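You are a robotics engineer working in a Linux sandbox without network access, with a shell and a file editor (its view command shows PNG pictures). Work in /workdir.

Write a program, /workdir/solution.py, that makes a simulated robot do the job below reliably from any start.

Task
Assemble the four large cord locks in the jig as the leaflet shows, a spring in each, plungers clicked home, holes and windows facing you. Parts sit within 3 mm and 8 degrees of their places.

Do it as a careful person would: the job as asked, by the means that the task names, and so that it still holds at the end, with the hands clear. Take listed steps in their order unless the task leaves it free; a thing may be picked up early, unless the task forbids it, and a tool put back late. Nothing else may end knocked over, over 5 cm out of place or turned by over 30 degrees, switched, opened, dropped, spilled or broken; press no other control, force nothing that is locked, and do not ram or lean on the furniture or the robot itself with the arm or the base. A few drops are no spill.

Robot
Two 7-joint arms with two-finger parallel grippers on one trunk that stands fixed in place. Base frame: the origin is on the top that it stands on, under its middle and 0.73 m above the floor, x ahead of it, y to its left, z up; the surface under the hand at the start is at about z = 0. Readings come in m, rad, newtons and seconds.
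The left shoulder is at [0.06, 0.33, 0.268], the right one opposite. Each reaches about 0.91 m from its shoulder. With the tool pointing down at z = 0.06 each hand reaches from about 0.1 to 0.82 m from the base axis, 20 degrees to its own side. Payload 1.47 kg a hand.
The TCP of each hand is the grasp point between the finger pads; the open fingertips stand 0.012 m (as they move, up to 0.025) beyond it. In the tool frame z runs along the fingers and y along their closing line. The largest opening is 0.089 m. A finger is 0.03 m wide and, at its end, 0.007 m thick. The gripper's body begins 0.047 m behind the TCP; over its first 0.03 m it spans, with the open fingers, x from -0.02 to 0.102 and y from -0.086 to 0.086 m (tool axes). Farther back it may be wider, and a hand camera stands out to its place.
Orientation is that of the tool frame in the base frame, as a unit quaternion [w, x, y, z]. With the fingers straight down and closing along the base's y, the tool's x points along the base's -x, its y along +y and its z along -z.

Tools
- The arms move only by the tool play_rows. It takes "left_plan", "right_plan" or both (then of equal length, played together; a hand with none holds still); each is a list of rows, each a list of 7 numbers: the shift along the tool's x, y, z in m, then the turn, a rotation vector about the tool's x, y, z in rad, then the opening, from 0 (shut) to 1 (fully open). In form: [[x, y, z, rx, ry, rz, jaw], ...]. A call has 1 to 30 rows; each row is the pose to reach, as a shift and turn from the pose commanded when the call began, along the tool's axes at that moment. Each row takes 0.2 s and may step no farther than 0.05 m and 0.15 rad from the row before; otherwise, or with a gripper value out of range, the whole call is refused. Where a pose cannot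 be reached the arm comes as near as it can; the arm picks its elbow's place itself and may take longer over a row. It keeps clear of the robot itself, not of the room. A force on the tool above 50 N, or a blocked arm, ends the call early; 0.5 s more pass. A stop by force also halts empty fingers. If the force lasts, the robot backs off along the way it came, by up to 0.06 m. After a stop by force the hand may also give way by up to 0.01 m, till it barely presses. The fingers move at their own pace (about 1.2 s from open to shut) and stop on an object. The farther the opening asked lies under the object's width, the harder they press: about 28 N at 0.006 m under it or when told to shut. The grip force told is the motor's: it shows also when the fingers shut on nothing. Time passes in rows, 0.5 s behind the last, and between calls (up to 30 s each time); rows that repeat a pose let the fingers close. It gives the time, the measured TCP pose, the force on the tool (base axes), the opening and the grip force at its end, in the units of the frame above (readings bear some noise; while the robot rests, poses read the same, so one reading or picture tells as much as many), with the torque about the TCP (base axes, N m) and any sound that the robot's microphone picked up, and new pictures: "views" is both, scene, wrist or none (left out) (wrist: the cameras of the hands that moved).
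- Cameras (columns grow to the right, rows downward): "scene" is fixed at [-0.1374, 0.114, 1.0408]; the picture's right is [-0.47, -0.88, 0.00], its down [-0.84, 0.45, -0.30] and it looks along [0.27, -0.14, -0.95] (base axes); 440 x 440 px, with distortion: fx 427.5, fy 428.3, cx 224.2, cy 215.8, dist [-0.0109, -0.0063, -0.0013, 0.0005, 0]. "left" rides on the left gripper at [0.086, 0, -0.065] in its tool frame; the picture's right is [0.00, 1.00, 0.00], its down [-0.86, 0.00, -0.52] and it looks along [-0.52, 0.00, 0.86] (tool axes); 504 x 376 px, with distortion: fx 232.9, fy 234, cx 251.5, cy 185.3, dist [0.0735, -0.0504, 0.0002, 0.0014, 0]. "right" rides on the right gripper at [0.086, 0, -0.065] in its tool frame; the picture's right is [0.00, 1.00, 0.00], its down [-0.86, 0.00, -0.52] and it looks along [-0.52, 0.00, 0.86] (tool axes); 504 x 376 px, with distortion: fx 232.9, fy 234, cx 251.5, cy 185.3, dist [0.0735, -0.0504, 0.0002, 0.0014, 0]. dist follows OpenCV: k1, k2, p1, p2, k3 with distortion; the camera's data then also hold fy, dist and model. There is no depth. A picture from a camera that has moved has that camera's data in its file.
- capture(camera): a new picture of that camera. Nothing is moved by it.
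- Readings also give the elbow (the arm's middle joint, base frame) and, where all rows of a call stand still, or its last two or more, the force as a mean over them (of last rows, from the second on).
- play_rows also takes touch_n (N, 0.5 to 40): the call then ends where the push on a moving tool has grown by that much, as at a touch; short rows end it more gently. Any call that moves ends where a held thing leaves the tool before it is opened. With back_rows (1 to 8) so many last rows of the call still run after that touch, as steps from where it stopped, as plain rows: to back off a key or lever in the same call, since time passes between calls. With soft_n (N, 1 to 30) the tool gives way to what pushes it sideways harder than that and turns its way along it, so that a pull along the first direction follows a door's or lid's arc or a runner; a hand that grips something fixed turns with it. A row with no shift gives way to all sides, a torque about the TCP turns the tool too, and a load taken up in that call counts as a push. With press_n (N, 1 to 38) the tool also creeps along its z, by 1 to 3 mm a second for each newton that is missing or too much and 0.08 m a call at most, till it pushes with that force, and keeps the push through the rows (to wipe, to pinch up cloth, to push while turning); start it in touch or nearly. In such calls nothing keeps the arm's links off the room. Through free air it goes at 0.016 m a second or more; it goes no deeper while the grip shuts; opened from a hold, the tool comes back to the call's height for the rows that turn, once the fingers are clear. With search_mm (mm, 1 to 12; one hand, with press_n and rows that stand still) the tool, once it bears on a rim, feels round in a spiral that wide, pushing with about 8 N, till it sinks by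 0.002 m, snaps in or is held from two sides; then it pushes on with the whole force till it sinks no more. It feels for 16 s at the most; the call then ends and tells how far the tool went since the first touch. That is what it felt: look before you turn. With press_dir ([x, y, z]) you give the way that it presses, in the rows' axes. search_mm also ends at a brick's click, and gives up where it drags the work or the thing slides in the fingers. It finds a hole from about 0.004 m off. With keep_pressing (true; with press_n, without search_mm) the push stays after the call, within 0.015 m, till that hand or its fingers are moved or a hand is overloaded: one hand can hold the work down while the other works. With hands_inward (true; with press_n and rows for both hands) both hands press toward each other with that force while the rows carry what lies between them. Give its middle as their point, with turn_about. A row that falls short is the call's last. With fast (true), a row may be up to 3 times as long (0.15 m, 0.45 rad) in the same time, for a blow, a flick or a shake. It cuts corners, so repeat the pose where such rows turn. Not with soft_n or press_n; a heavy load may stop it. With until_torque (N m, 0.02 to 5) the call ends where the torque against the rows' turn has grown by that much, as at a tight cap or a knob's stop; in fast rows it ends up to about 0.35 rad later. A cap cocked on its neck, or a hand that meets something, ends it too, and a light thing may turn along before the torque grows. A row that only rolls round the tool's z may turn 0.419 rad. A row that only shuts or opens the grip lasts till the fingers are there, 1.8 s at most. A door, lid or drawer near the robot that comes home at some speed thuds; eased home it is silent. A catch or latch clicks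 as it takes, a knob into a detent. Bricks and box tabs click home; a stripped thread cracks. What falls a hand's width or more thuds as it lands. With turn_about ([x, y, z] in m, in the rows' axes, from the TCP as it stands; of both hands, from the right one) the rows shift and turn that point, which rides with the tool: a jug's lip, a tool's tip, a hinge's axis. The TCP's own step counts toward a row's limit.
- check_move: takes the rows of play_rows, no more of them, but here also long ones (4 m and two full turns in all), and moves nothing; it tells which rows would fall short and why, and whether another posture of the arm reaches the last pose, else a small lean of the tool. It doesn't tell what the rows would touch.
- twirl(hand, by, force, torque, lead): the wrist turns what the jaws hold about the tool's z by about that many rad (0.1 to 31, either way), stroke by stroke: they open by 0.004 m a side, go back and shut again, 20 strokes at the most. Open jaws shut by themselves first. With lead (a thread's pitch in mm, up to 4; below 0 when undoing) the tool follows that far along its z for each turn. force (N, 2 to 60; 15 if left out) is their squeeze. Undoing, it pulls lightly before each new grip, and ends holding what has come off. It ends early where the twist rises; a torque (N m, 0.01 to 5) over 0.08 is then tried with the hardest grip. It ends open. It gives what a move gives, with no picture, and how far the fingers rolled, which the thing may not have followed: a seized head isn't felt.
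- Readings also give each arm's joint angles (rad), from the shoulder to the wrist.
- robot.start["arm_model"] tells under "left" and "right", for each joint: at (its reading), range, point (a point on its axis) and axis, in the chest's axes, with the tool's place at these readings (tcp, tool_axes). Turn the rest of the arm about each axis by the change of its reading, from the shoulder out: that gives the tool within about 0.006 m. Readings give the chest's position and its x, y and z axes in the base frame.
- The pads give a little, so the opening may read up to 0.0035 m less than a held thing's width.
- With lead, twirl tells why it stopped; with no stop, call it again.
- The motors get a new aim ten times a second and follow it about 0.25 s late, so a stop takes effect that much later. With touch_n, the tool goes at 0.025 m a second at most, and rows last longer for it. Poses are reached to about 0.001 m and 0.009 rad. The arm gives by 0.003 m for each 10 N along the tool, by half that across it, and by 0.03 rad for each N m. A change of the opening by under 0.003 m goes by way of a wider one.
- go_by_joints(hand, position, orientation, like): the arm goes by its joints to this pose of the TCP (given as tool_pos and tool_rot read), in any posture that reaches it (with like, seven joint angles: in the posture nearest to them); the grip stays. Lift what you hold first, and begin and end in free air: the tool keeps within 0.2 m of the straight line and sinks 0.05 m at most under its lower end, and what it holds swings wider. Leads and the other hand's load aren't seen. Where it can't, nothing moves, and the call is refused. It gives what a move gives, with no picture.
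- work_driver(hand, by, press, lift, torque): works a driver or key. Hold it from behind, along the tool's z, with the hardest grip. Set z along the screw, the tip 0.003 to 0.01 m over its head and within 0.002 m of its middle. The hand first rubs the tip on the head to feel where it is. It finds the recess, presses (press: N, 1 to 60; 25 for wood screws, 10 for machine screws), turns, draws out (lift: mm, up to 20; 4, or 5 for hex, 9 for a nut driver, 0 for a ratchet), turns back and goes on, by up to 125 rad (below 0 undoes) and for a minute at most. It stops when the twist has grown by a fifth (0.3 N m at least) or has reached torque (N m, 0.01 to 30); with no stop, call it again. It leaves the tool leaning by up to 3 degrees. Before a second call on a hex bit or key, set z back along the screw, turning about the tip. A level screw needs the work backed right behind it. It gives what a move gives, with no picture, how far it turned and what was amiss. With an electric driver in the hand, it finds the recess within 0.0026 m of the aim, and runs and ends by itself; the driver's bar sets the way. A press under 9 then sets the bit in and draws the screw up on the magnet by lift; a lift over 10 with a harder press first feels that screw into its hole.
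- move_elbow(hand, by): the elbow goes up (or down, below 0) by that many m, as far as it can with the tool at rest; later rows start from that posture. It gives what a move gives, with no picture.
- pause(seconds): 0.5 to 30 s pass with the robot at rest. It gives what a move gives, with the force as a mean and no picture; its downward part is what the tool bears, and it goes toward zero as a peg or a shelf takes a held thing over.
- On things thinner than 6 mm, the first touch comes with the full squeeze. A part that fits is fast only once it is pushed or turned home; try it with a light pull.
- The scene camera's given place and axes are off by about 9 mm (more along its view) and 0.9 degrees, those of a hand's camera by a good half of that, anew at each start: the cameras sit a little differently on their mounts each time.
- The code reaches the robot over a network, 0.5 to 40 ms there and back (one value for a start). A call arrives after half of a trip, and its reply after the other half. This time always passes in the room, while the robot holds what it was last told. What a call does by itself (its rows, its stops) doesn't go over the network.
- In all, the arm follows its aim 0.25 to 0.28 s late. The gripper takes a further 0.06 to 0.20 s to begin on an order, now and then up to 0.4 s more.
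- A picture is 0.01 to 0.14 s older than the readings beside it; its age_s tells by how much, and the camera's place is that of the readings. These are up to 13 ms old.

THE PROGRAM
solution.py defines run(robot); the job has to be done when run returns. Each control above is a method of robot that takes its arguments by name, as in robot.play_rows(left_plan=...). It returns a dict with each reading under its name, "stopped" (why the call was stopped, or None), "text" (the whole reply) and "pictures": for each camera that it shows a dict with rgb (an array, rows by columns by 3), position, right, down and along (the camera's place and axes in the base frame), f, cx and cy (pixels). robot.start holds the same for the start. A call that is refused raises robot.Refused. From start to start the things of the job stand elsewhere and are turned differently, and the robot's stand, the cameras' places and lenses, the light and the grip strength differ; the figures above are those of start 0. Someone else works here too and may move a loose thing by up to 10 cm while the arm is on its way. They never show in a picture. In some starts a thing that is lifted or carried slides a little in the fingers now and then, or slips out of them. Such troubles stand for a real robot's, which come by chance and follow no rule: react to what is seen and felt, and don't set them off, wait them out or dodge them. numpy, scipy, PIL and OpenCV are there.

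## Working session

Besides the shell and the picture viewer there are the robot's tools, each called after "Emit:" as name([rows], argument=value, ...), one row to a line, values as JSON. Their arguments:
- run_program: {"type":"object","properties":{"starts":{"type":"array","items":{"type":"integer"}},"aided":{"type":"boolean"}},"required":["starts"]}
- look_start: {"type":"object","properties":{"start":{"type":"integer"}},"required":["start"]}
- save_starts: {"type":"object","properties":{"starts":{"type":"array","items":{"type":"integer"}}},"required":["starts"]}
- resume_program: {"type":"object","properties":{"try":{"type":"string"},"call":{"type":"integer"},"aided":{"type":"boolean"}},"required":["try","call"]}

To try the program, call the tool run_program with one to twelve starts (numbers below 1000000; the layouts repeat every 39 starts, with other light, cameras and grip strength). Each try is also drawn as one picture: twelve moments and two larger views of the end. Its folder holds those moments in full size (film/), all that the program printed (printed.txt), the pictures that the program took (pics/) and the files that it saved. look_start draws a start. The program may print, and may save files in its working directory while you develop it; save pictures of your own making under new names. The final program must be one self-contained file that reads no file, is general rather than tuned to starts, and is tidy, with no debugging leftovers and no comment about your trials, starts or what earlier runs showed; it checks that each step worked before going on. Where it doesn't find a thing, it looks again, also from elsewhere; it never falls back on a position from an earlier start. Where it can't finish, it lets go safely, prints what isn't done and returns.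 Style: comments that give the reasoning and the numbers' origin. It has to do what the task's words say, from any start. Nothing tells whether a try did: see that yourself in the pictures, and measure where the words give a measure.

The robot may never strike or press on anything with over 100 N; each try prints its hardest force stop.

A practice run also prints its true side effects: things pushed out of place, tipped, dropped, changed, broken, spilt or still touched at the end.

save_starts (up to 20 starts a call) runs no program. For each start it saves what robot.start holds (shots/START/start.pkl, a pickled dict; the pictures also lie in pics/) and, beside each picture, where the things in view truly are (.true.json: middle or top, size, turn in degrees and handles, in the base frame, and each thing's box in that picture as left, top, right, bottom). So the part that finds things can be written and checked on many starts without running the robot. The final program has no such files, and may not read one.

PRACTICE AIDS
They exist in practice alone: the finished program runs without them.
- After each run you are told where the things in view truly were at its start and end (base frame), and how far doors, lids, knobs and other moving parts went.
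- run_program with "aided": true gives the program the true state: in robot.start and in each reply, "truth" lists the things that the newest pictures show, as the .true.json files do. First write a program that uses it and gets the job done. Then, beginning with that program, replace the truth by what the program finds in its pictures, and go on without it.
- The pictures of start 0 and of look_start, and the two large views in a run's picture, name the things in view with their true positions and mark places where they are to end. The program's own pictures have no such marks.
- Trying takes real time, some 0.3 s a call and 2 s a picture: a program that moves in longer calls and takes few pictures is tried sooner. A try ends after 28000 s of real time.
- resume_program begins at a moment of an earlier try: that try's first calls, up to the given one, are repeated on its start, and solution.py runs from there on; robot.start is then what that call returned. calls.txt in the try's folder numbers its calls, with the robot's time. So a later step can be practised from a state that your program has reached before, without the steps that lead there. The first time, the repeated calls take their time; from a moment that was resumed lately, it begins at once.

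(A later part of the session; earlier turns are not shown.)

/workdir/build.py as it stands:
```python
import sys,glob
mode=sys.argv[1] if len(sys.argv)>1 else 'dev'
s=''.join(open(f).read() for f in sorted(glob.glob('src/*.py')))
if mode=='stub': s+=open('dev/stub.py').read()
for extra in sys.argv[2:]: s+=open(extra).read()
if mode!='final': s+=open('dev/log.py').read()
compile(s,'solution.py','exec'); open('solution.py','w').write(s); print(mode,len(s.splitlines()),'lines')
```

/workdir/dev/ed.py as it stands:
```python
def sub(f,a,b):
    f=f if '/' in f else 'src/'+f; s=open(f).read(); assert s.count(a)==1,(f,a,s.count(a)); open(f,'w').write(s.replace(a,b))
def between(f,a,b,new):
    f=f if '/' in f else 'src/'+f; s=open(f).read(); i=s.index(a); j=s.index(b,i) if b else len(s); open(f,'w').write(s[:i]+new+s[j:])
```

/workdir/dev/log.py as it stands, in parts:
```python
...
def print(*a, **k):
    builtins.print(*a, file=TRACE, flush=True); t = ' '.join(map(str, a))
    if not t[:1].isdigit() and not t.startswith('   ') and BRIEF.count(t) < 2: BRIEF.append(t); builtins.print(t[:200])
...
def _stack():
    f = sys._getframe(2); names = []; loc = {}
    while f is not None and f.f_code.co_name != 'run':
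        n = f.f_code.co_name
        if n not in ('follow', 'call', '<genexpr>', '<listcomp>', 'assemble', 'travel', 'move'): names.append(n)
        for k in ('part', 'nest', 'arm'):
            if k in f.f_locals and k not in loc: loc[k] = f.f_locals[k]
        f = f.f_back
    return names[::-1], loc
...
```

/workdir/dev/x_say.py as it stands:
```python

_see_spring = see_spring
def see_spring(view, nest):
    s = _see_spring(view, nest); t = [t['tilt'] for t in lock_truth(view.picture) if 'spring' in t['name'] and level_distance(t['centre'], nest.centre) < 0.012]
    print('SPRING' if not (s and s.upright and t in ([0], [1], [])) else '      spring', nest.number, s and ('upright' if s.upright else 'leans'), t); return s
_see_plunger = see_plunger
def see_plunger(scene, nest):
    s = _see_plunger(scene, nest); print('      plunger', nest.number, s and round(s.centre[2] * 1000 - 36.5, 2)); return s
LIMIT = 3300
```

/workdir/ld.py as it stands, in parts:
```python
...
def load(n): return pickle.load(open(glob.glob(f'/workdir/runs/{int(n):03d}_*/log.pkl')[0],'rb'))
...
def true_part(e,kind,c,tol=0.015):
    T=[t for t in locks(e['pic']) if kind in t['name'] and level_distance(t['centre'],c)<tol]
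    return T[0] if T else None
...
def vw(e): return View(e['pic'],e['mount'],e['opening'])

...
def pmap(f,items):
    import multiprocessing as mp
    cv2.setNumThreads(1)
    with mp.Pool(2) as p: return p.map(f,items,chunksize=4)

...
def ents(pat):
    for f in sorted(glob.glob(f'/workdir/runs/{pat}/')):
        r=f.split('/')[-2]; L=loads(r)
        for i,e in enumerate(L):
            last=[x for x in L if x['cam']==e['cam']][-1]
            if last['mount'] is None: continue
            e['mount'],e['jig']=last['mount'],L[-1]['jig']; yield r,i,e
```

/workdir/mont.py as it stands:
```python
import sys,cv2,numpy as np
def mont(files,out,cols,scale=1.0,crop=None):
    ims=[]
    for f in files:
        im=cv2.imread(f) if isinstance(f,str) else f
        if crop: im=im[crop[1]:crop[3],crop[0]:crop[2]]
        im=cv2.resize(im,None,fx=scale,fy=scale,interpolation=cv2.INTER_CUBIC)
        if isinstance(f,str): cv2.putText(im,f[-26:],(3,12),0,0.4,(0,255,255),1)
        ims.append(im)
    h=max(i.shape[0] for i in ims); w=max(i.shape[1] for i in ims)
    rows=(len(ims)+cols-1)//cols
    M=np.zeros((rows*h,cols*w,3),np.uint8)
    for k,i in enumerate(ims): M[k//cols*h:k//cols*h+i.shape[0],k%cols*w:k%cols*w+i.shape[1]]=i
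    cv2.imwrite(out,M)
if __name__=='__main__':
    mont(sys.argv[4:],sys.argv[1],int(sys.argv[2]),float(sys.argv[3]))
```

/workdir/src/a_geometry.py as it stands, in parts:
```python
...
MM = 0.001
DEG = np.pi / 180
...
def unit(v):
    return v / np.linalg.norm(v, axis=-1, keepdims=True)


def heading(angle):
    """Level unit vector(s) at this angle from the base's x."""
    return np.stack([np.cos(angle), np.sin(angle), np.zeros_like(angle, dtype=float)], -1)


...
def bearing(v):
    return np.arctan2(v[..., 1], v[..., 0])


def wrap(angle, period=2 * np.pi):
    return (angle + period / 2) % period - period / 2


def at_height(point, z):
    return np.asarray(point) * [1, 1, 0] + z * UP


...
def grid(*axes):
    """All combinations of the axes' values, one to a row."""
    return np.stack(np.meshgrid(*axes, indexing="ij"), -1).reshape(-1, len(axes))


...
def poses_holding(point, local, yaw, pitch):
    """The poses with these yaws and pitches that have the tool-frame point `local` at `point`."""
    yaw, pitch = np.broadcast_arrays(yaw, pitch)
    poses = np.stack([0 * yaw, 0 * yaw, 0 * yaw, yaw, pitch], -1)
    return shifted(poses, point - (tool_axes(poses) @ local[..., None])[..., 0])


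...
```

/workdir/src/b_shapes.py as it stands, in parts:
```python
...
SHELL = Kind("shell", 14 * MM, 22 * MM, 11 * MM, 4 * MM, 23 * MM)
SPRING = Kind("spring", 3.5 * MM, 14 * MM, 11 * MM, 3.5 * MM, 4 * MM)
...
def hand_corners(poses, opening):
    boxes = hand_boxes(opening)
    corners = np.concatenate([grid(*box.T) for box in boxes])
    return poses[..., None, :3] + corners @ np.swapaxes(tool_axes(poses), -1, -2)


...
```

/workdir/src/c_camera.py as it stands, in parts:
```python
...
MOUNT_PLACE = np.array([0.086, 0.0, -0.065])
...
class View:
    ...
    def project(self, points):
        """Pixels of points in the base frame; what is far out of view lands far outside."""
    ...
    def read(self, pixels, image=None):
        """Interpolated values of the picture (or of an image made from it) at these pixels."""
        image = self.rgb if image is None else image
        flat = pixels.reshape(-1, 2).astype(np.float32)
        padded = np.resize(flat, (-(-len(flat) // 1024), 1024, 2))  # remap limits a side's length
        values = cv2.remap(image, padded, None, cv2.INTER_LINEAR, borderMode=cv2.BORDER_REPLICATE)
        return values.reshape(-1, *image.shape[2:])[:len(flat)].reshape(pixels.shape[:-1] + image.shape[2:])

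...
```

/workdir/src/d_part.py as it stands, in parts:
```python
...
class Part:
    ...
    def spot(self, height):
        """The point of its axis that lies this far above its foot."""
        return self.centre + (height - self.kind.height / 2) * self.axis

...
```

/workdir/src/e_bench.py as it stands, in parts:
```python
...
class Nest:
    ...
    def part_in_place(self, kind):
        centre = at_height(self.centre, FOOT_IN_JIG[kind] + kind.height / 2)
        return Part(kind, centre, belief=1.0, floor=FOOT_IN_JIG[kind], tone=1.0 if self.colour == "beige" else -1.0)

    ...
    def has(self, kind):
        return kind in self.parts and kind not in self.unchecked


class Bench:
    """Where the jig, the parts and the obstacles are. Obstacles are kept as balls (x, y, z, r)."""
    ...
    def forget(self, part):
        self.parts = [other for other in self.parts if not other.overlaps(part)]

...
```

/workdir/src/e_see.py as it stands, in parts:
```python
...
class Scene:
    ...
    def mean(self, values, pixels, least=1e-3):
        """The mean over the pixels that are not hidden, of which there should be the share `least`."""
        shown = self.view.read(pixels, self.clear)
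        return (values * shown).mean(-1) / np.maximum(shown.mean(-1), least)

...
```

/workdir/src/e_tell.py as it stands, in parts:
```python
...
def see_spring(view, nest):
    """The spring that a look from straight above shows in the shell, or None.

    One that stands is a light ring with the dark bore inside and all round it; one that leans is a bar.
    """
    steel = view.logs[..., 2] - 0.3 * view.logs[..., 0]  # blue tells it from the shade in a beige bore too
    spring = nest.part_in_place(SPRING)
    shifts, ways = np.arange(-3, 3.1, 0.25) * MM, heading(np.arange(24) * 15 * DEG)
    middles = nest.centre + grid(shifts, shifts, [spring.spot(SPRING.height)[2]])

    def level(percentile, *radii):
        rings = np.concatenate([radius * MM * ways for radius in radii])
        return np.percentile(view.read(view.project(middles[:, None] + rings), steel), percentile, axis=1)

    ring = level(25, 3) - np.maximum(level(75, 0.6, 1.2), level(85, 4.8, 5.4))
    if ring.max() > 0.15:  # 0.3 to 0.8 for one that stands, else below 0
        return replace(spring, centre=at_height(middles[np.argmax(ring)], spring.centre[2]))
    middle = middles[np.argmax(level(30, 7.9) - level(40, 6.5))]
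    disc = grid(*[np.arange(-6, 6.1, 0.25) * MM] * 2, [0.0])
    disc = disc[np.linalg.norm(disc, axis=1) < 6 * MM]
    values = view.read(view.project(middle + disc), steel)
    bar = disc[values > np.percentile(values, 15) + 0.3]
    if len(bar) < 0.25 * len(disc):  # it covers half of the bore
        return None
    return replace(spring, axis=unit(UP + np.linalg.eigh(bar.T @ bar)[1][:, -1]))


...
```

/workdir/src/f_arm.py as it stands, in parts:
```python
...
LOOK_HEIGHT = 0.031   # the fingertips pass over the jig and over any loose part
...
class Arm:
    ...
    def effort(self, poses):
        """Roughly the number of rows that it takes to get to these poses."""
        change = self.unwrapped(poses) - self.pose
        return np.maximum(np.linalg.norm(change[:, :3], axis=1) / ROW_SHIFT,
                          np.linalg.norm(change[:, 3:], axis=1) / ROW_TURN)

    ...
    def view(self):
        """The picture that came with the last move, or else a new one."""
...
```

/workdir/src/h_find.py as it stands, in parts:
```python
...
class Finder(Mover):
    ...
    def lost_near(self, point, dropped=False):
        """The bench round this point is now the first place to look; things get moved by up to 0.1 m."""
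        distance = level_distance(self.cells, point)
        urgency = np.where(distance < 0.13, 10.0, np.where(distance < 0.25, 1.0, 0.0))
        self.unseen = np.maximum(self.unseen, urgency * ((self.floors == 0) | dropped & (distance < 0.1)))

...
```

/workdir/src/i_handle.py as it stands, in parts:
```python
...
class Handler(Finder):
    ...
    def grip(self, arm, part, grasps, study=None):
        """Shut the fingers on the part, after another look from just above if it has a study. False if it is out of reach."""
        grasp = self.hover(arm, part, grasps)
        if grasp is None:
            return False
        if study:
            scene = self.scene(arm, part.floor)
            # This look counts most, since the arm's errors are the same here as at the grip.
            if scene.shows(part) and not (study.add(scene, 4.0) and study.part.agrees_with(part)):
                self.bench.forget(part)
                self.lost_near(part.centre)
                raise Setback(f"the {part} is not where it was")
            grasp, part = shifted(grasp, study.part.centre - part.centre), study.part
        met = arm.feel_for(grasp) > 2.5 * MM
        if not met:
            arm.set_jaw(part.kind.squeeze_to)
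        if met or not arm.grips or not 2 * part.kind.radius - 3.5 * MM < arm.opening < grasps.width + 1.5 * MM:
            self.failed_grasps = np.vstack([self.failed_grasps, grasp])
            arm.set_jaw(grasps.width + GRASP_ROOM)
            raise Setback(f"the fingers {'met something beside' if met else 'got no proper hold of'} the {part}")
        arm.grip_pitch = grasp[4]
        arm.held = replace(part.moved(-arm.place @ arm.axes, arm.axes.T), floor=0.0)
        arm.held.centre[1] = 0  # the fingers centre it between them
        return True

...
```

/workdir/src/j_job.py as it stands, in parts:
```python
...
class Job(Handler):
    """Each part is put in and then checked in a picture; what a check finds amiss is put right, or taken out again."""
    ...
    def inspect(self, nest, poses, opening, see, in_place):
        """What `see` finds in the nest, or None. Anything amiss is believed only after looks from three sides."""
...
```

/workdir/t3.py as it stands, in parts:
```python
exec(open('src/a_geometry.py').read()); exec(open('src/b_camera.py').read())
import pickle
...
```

View /workdir/v/a.png

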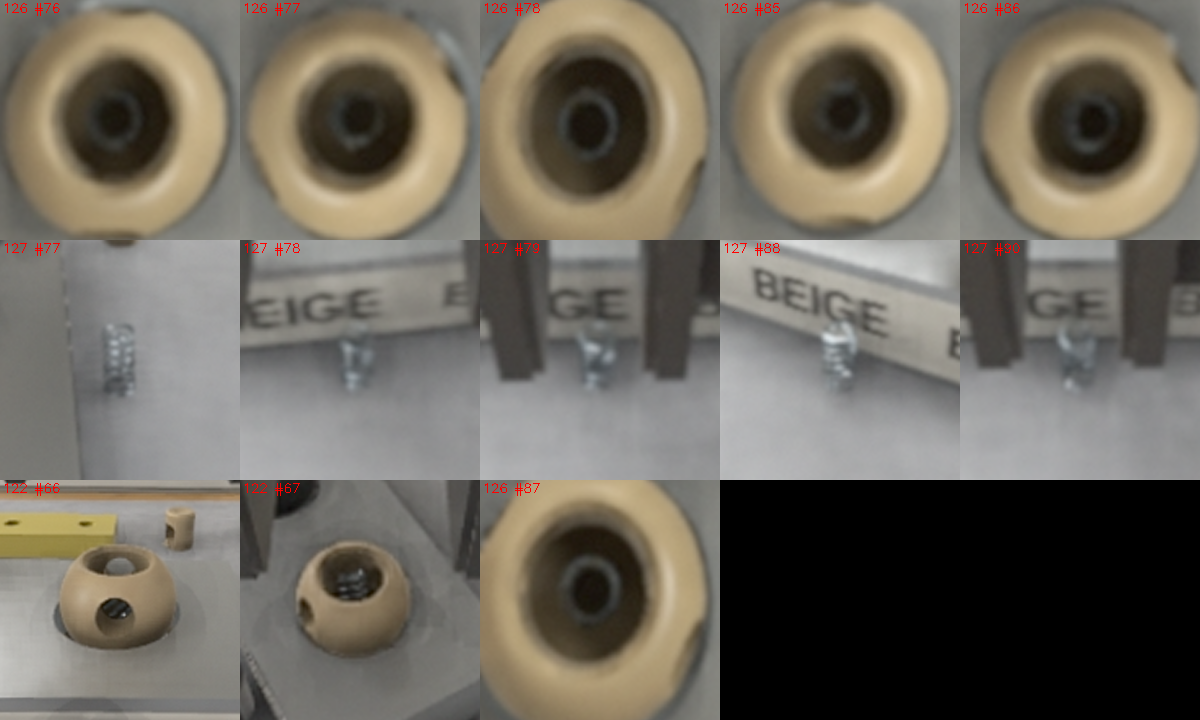

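```bash
cd /workdir; cat > n8.py <<'E'
from ld import *
def ringmap(view,nest,R=6):
    steel = view.logs[..., 2] - 0.3 * view.logs[..., 0]
    spring = nest.part_in_place(SPRING)
    shifts, ways = np.arange(-R, R+.1, 0.25) * MM, heading(np.arange(24) * 15 * DEG)
    middles = nest.centre + grid(shifts, shifts, [spring.spot(SPRING.height)[2]])
    def level(percentile, *radii):
        rings = np.concatenate([radius * MM * ways for radius in radii])
        return np.percentile(view.read(view.project(middles[:, None] + rings), steel), percentile, axis=1)
    ring = level(25, 3) - np.maximum(level(75, 0.6, 1.2), level(85, 4.8, 5.4))
    return ring.max(), middles[np.argmax(ring)]
def f(r):
    o=[]
    for _,i,e in ents(r):
        if 'check_spring' in e['tag'] and 'inspect' in e['tag']:
            b=Bench(*e['jig']); n=b.nests[e['nest']-1]; t=true_part(e,'spring',n.centre); v=vw(e)
            s,m=ringmap(v,n)
            o.append((r,i,e['nest'],t and t['tilt'],s,(m-n.centre)[:2]*1000,t and (m-t['centre'])[:2]*1000,t and (n.centre-t['centre'])[:2]*1000))
    return o
R=[x for o in pmap(f,[p.split('/')[-2] for p in sorted(glob.glob('runs/02[789]*/'))]) for x in o]
pickle.dump(R,open('rings.pkl','wb'))
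up=[x for x in R if x[3] in (0,1,2,180)]; ln=[x for x in R if x[3] not in (0,1,2,180)]
print(len(up),'upright: scores',np.percentile([x[4] for x in up],[0,2,10,50]).round(2),'others',len(ln),np.sort([x[4] for x in ln])[-6:].round(2))
for k,name in ((5,'from nest'),(6,'from truth'),(7,'nest-truth')): print(name,np.percentile([np.abs(x[k]).max() for x in up],[50,90,97,100]).round(1), np.sqrt(np.mean([np.sum(x[k]**2) for x in up])).round(2))
for x in up:
    if np.abs(x[5]).max()>2.6 or np.linalg.norm(x[6])>2.4: print(x[:4],round(x[4],2),x[5].round(1),x[6].round(1),x[7].round(1))
E
timeout 570 python n8.py
```

```text
117 upright: scores [-0.02  0.09  0.2   0.46] others 51 [-0.03 -0.01  0.01  0.02  0.04  0.11]
from nest [1.  1.7 2.  2.5] 1.27
from truth [0.9 1.5 1.6 1.8] 1.14
nest-truth [1.2 2.  2.7 3.5] 1.59
```

```bash
cd /workdir; cat > n9.py <<'E'
from ld import *
R=pickle.load(open('rings.pkl','rb'))
for x in R:
    if x[0].endswith('126') or (x[3] in (0,1,2,180) and x[4]<0.2) or (x[3] not in (0,1,2,180) and x[4]>0.03): print(x[0][-3:],x[1:4],round(x[4],2),x[5].round(1),x[6] if x[6] is None else x[6].round(1),x[7] if x[7] is None else x[7].round(1))
def f(r):
    o=[]
    for _,i,e in ents(r):
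        if 'check_spring' in e['tag'] and 'inspect' in e['tag']:
            b=Bench(*e['jig']); nest=b.nests[e['nest']-1]; t=true_part(e,'spring',nest.centre); view=vw(e)
            shifts, ways = np.arange(-3, 3.1, 0.25) * MM, heading(np.arange(24) * 15 * DEG)
            middles = nest.centre + grid(shifts, shifts, [0.031]); S=[]
            rd={rs:view.read(view.project(middles[:,None]+np.concatenate([q*MM*ways for q in rs])),view.logs) for rs in ((3,),(.6,1.2),(4.8,5.4),(4.6,),(4.4,4.9))}
            for w in (0,0.3,0.5,0.7,0.9):
              for out,pc in (((4.8,5.4),85),((4.6,),75),((4.4,4.9),75),((4.4,4.9),60)):
                lv=lambda p,rs: np.percentile(rd[rs][...,2]-w*rd[rs][...,0],p,axis=1)
                S.append((lv(25,(3,))-np.maximum(lv(75,(.6,1.2)),lv(pc,out))).max())
            o.append((nest.colour,t and t['tilt'] in (0,1,2,180),S))
    return o
if not os.path.exists('rings2.pkl'): pickle.dump([x for o in pmap(f,[p.split('/')[-2] for p in sorted(glob.glob('runs/02[34789]*/'))]) for x in o],open('rings2.pkl','wb'))
R=pickle.load(open('rings2.pkl','rb'))
for col in ('black','beige'):
    U=np.array([x[2] for x in R if x[0]==col and x[1]]); N=np.array([x[2] for x in R if x[0]==col and not x[1]])
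    print(col,len(U),len(N)); print(' up min',U.min(0).reshape(5,4).round(2).tolist()); print(' up 5% ',np.percentile(U,5,axis=0).reshape(5,4).round(2).tolist()); print(' no max',N.max(0).reshape(5,4).round(2).tolist())
E
timeout 570 python n9.py
```

```text
119 (175, 2, 0) 0.19 [-0.7 -0.8] [0.7 0.7] [1.5 1.5]
129 (56, 3, 18) 0.04 [ 1.2 -2.5] [ 0.8 -1. ] [-0.4  1.5]
125 (48, 2, 0) 0.15 [0.5 0. ] [0.5 0.4] [-0.   0.4]
126 (51, 1, 0) 0.5 [1.2 0.2] [ 0.2 -0.7] [-1.1 -0.9]
126 (59, 2, 38) -0.2 [ 0. -1.] [-0.9 -0.9] [-0.9  0.1]
126 (60, 2, 38) -0.19 [ 0.7 -1.3] [-0.2 -1.2] [-0.9  0.1]
126 (61, 2, 38) -0.14 [ 0.5 -1. ] [-0.4 -0.9] [-0.9  0.1]
126 (66, 2, 0) 0.27 [2.  0.5] [ 0.1 -0.4] [-1.9 -0.9]
126 (71, 3, 0) 0.44 [1.5 0.5] [-0.3 -0.4] [-1.8 -0.9]
126 (76, 4, 0) 0.08 [ 1.  -0.5] [-0.7 -0.4] [-1.7  0.1]
126 (77, 4, 0) -0.02 [ 1.5 -0.5] [-0.2 -0.4] [-1.7  0.1]
126 (78, 4, 0) 0.15 [ 0.2 -0.8] [-1.5 -0.7] [-1.7  0.1]
126 (85, 4, 0) 0.03 [0.2 0.8] [-0.5 -0.2] [-0.7 -0.9]
126 (86, 4, 0) 0.12 [0.2 1.3] [-0.5  0.3] [-0.7 -0.9]
126 (87, 4, 0) 0.2 [0. 1.] [-0.7  0.1] [-0.7 -0.9]
126 (125, 4, 0) 0.21 [ 0.7 -0.5] [ 0.  -0.4] [-0.7  0.1]
127 (54, 1, 25) 0.11 [-4.2 -0.5] [-1.1 -0.3] [3.1 0.2]
127 (69, 2, 0) 0.19 [0.7 1.5] [1.2 0.7] [ 0.4 -0.8]
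137 (36, 2, 1) 0.18 [0.2 1. ] [1.5 0.4] [ 1.2 -0.6]
137 (68, 4, 0) 0.18 [1.  0.3] [0.7 0.7] [-0.3  0.4]
141 (56, 2, 0) 0.19 [-0.2  0. ] [ 0.5 -0.9] [ 0.8 -0.9]
178 (59, 4, 0) 0.19 [-0.5 -1. ] [0.2 0.8] [0.7 1.8]
black 66 27
 up min [[0.4099999964237213, 0.44999998807907104, 0.44999998807907104, 0.550000011920929], [0.28999999165534973, 0.3199999928474426, 0.3199999928474426, 0.38999998569488525], [0.20999999344348907, 0.25, 0.23999999463558197, 0.27000001072883606], [0.14000000059604645, 0.17000000178813934, 0.17000000178813934, 0.18000000715255737], [0.05000000074505806, 0.05000000074505806, 0.05999999865889549, 0.05999999865889549]]
 up 5%  [[0.550000011920929, 0.6499999761581421, 0.6200000047683716, 0.699999988079071], [0.4000000059604645, 0.4699999988079071, 0.46000000834465027, 0.5099999904632568], [0.3100000023841858, 0.3499999940395355, 0.3400000035762787, 0.3700000047683716], [0.20999999344348907, 0.2199999988079071, 0.2199999988079071, 0.23000000417232513], [0.07000000029802322, 0.07000000029802322, 0.07000000029802322, 0.07999999821186066]]
 no max [[0.05999999865889549, 0.05999999865889549, 0.05999999865889549, 0.10000000149011612], [0.03999999910593033, 0.05999999865889549, 0.05999999865889549, 0.07999999821186066], [0.019999999552965164, 0.05999999865889549, 0.05999999865889549, 0.07999999821186066], [0.009999999776482582, 0.03999999910593033, 0.03999999910593033, 0.05000000074505806], [0.0, 0.0, 0.0, 0.009999999776482582]]
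beige 71 30
 up min [[-0.10999999940395355, 0.0, -0.019999999552965164, 0.12999999523162842], [-0.019999999552965164, 0.05999999865889549, 0.05000000074505806, 0.15000000596046448], [0.03999999910593033, 0.10999999940395355, 0.09000000357627869, 0.15000000596046448], [0.11999999731779099, 0.14000000059604645, 0.12999999523162842, 0.17000000178813934], [0.07999999821186066, 0.07999999821186066, 0.07999999821186066, 0.07999999821186066]]
 up 5%  [[0.029999999329447746, 0.12999999523162842, 0.14000000059604645, 0.30000001192092896], [0.12999999523162842, 0.1899999976158142, 0.1899999976158142, 0.30000001192092896], [0.1899999976158142, 0.23000000417232513, 0.23000000417232513, 0.28999999165534973], [0.20999999344348907, 0.23999999463558197, 0.23999999463558197, 0.25999999046325684], [0.14000000059604645, 0.14000000059604645, 0.14000000059604645, 0.14000000059604645]]
 no max [[0.05000000074505806, 0.10000000149011612, 0.10000000149011612, 0.25999999046325684], [0.009999999776482582, 0.09000000357627869, 0.07999999821186066, 0.1899999976158142], [0.009999999776482582, 0.07999999821186066, 0.05999999865889549, 0.14000000059604645], [0.009999999776482582, 0.07000000029802322, 0.05000000074505806, 0.09000000357627869], [0.009999999776482582, 0.029999999329447746, 0.029999999329447746, 0.029999999329447746]]
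```

```bash
cd /workdir; python - <<'E'
import sys; sys.path.insert(0,'dev')
from ed import *
sub('a_geometry.py','return v / np.linalg.norm(v, axis=-1, keepdims=True)','return v / np.maximum(np.linalg.norm(v, axis=-1, keepdims=True), 1e-15)')
between('e_tell.py','    steel = view.logs','    bar = disc[','''    spring = nest.part_in_place(SPRING)
    shifts, ways = np.arange(-3, 3.1, 0.25) * MM, heading(np.arange(24) * 15 * DEG)
    middles = nest.centre + grid(shifts, shifts, [spring.spot(SPRING.height)[2]])

    def steel(points, discount=0.3):
        """Lightness, with red discounted: steel is bluer than the shade in a beige bore."""
        return view.read(view.project(points), view.logs) @ [-discount, 0, 1] / (1 - discount)

    def level(percentile, *radii):
        rings = middles[:, None] + np.concatenate([radius * MM * ways for radius in radii])
        return np.percentile(steel(rings, 0.7 if nest.colour == "beige" else 0.3), percentile, axis=1)

    ring = level(25, 3) - np.maximum(level(75, 0.6, 1.2), level(85, 4.8, 5.4))
    if ring.max() > 0.2:  # 0.4 or more for one that stands, else under 0.06
        return replace(spring, centre=at_height(middles[np.argmax(ring)], spring.centre[2]))
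    middle = middles[np.argmax(level(30, 7.9) - level(40, 6.5))]
    disc = grid(*[np.arange(-6, 6.1, 0.25) * MM] * 2, [0.0])
    disc = disc[np.linalg.norm(disc, axis=1) < 6 * MM]
    values = steel(middle + disc)
''')
sub('e_tell.py','np.percentile(values, 15) + 0.3]','np.percentile(values, 15) + 0.43]')
sub('i_handle.py','''                self.bench.forget(part)
                self.lost_near(part.centre)
''','''                self.failed_grasps = np.vstack([self.failed_grasps, grasp])  # the background may be to blame
                self.bench.forget(part)
                self.lost_near(part.centre)
''')
E
sed -n 1,36p src/e_tell.py
cat > n10.py <<'E'
from ld import *
def f(r):
    o=[]
    for _,i,e in ents(r):
        if 'check_spring' in e['tag'] and 'inspect' in e['tag']:
            b=Bench(*e['jig']); nest=b.nests[e['nest']-1]; t=true_part(e,'spring',nest.centre); s=see_spring(vw(e),nest)
            o.append((r[1:],i,nest.colour,t and t['tilt'],s and ('up' if s.upright else 'leans'), s and t and round(wrap(bearing(s.axis)/DEG-t['yaw'],180))))
    return o
R=[x for o in pmap(f,[p.split('/')[-2] for p in sorted(glob.glob('runs/02[0-9]*/')) if glob.glob(p+'log*.pkl')]) for x in o]
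ok=lambda x: x[4]==(None if x[3] is None else 'up' if x[3] in (0,1,2,3,178,179,180) else 'leans')
print(len(R),sum(map(ok,R))); print([x for x in R if not ok(x)])
E
timeout 570 python n10.py
```

```text
# ---------------------------------------------------------------- seeing what is in and over a nest

def see_spring(view, nest):
    """The spring that a look from straight above shows in the shell, or None.

    One that stands is a light ring with the dark bore inside and all round it; one that leans is a bar.
    """
    spring = nest.part_in_place(SPRING)
    shifts, ways = np.arange(-3, 3.1, 0.25) * MM, heading(np.arange(24) * 15 * DEG)
    middles = nest.centre + grid(shifts, shifts, [spring.spot(SPRING.height)[2]])

    def steel(points, discount=0.3):
        """Lightness, with red discounted: steel is bluer than the shade in a beige bore."""
        return view.read(view.project(points), view.logs) @ [-discount, 0, 1] / (1 - discount)

    def level(percentile, *radii):
        rings = middles[:, None] + np.concatenate([radius * MM * ways for radius in radii])
        return np.percentile(steel(rings, 0.7 if nest.colour == "beige" else 0.3), percentile, axis=1)

    ring = level(25, 3) - np.maximum(level(75, 0.6, 1.2), level(85, 4.8, 5.4))
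    if ring.max() > 0.2:  # 0.4 or more for one that stands, else under 0.06
        return replace(spring, centre=at_height(middles[np.argmax(ring)], spring.centre[2]))
    middle = middles[np.argmax(level(30, 7.9) - level(40, 6.5))]
    disc = grid(*[np.arange(-6, 6.1, 0.25) * MM] * 2, [0.0])
    disc = disc[np.linalg.norm(disc, axis=1) < 6 * MM]
    values = steel(middle + disc)
    bar = disc[values > np.percentile(values, 15) + 0.43]
    if len(bar) < 0.25 * len(disc):  # it covers half of the bore
        return None
    return replace(spring, axis=unit(UP + np.linalg.eigh(bar.T @ bar)[1][:, -1]))


def has_turned(scene, plunger):
    """Does a plunger in the fingers show its window plainly elsewhere than it should? It may have slid by 1 mm."""
194 194
[]
```

```bash
cd /workdir; cat > dev/x_empty.py <<'E'

_check_shell = Job.check_shell
def check_shell(self, nest):
    _check_shell(self, nest)
    if nest.has(SHELL) and SPRING not in nest.parts:
        arm, opening = self.main, 0.015
        yaws, pitches = grid(np.arange(12) * 30 * DEG, np.array([-12, 0]) * DEG).T
        poses = poses_holding(at_height(nest.centre, 0.12), MOUNT_PLACE, yaws, pitches)
        poses[:, 2] += np.maximum(LOOK_HEIGHT - hand_corners(poses, opening)[..., 2].min(1), 0)
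        s = self.inspect(nest, poses[np.argsort(arm.effort(poses) + pitches / (4 * DEG))], opening, lambda: [_see_spring(arm.view(), nest)], lambda s: True)[0]
        if s: print('EMPTY SHELL', nest.number, 'taken for', 'upright' if s.upright else 'leaning')
Job.check_shell = check_shell
E
python - <<'E'
import sys; sys.path.insert(0,'dev')
from ed import *
sub('/workdir/dev/x_say.py',"print('SPRING' if not (s and s.upright and t in ([0], [1], [])) else","print('SPRING' if not (s and (not t or s.upright == (t[0] % 177 < 4))) else")
sub('/workdir/dev/log.py',"'travel', 'move')","'travel', 'move', 'play')")
E
python build.py dev dev/x_say.py dev/x_empty.py
```

```text
dev 2195 lines
```

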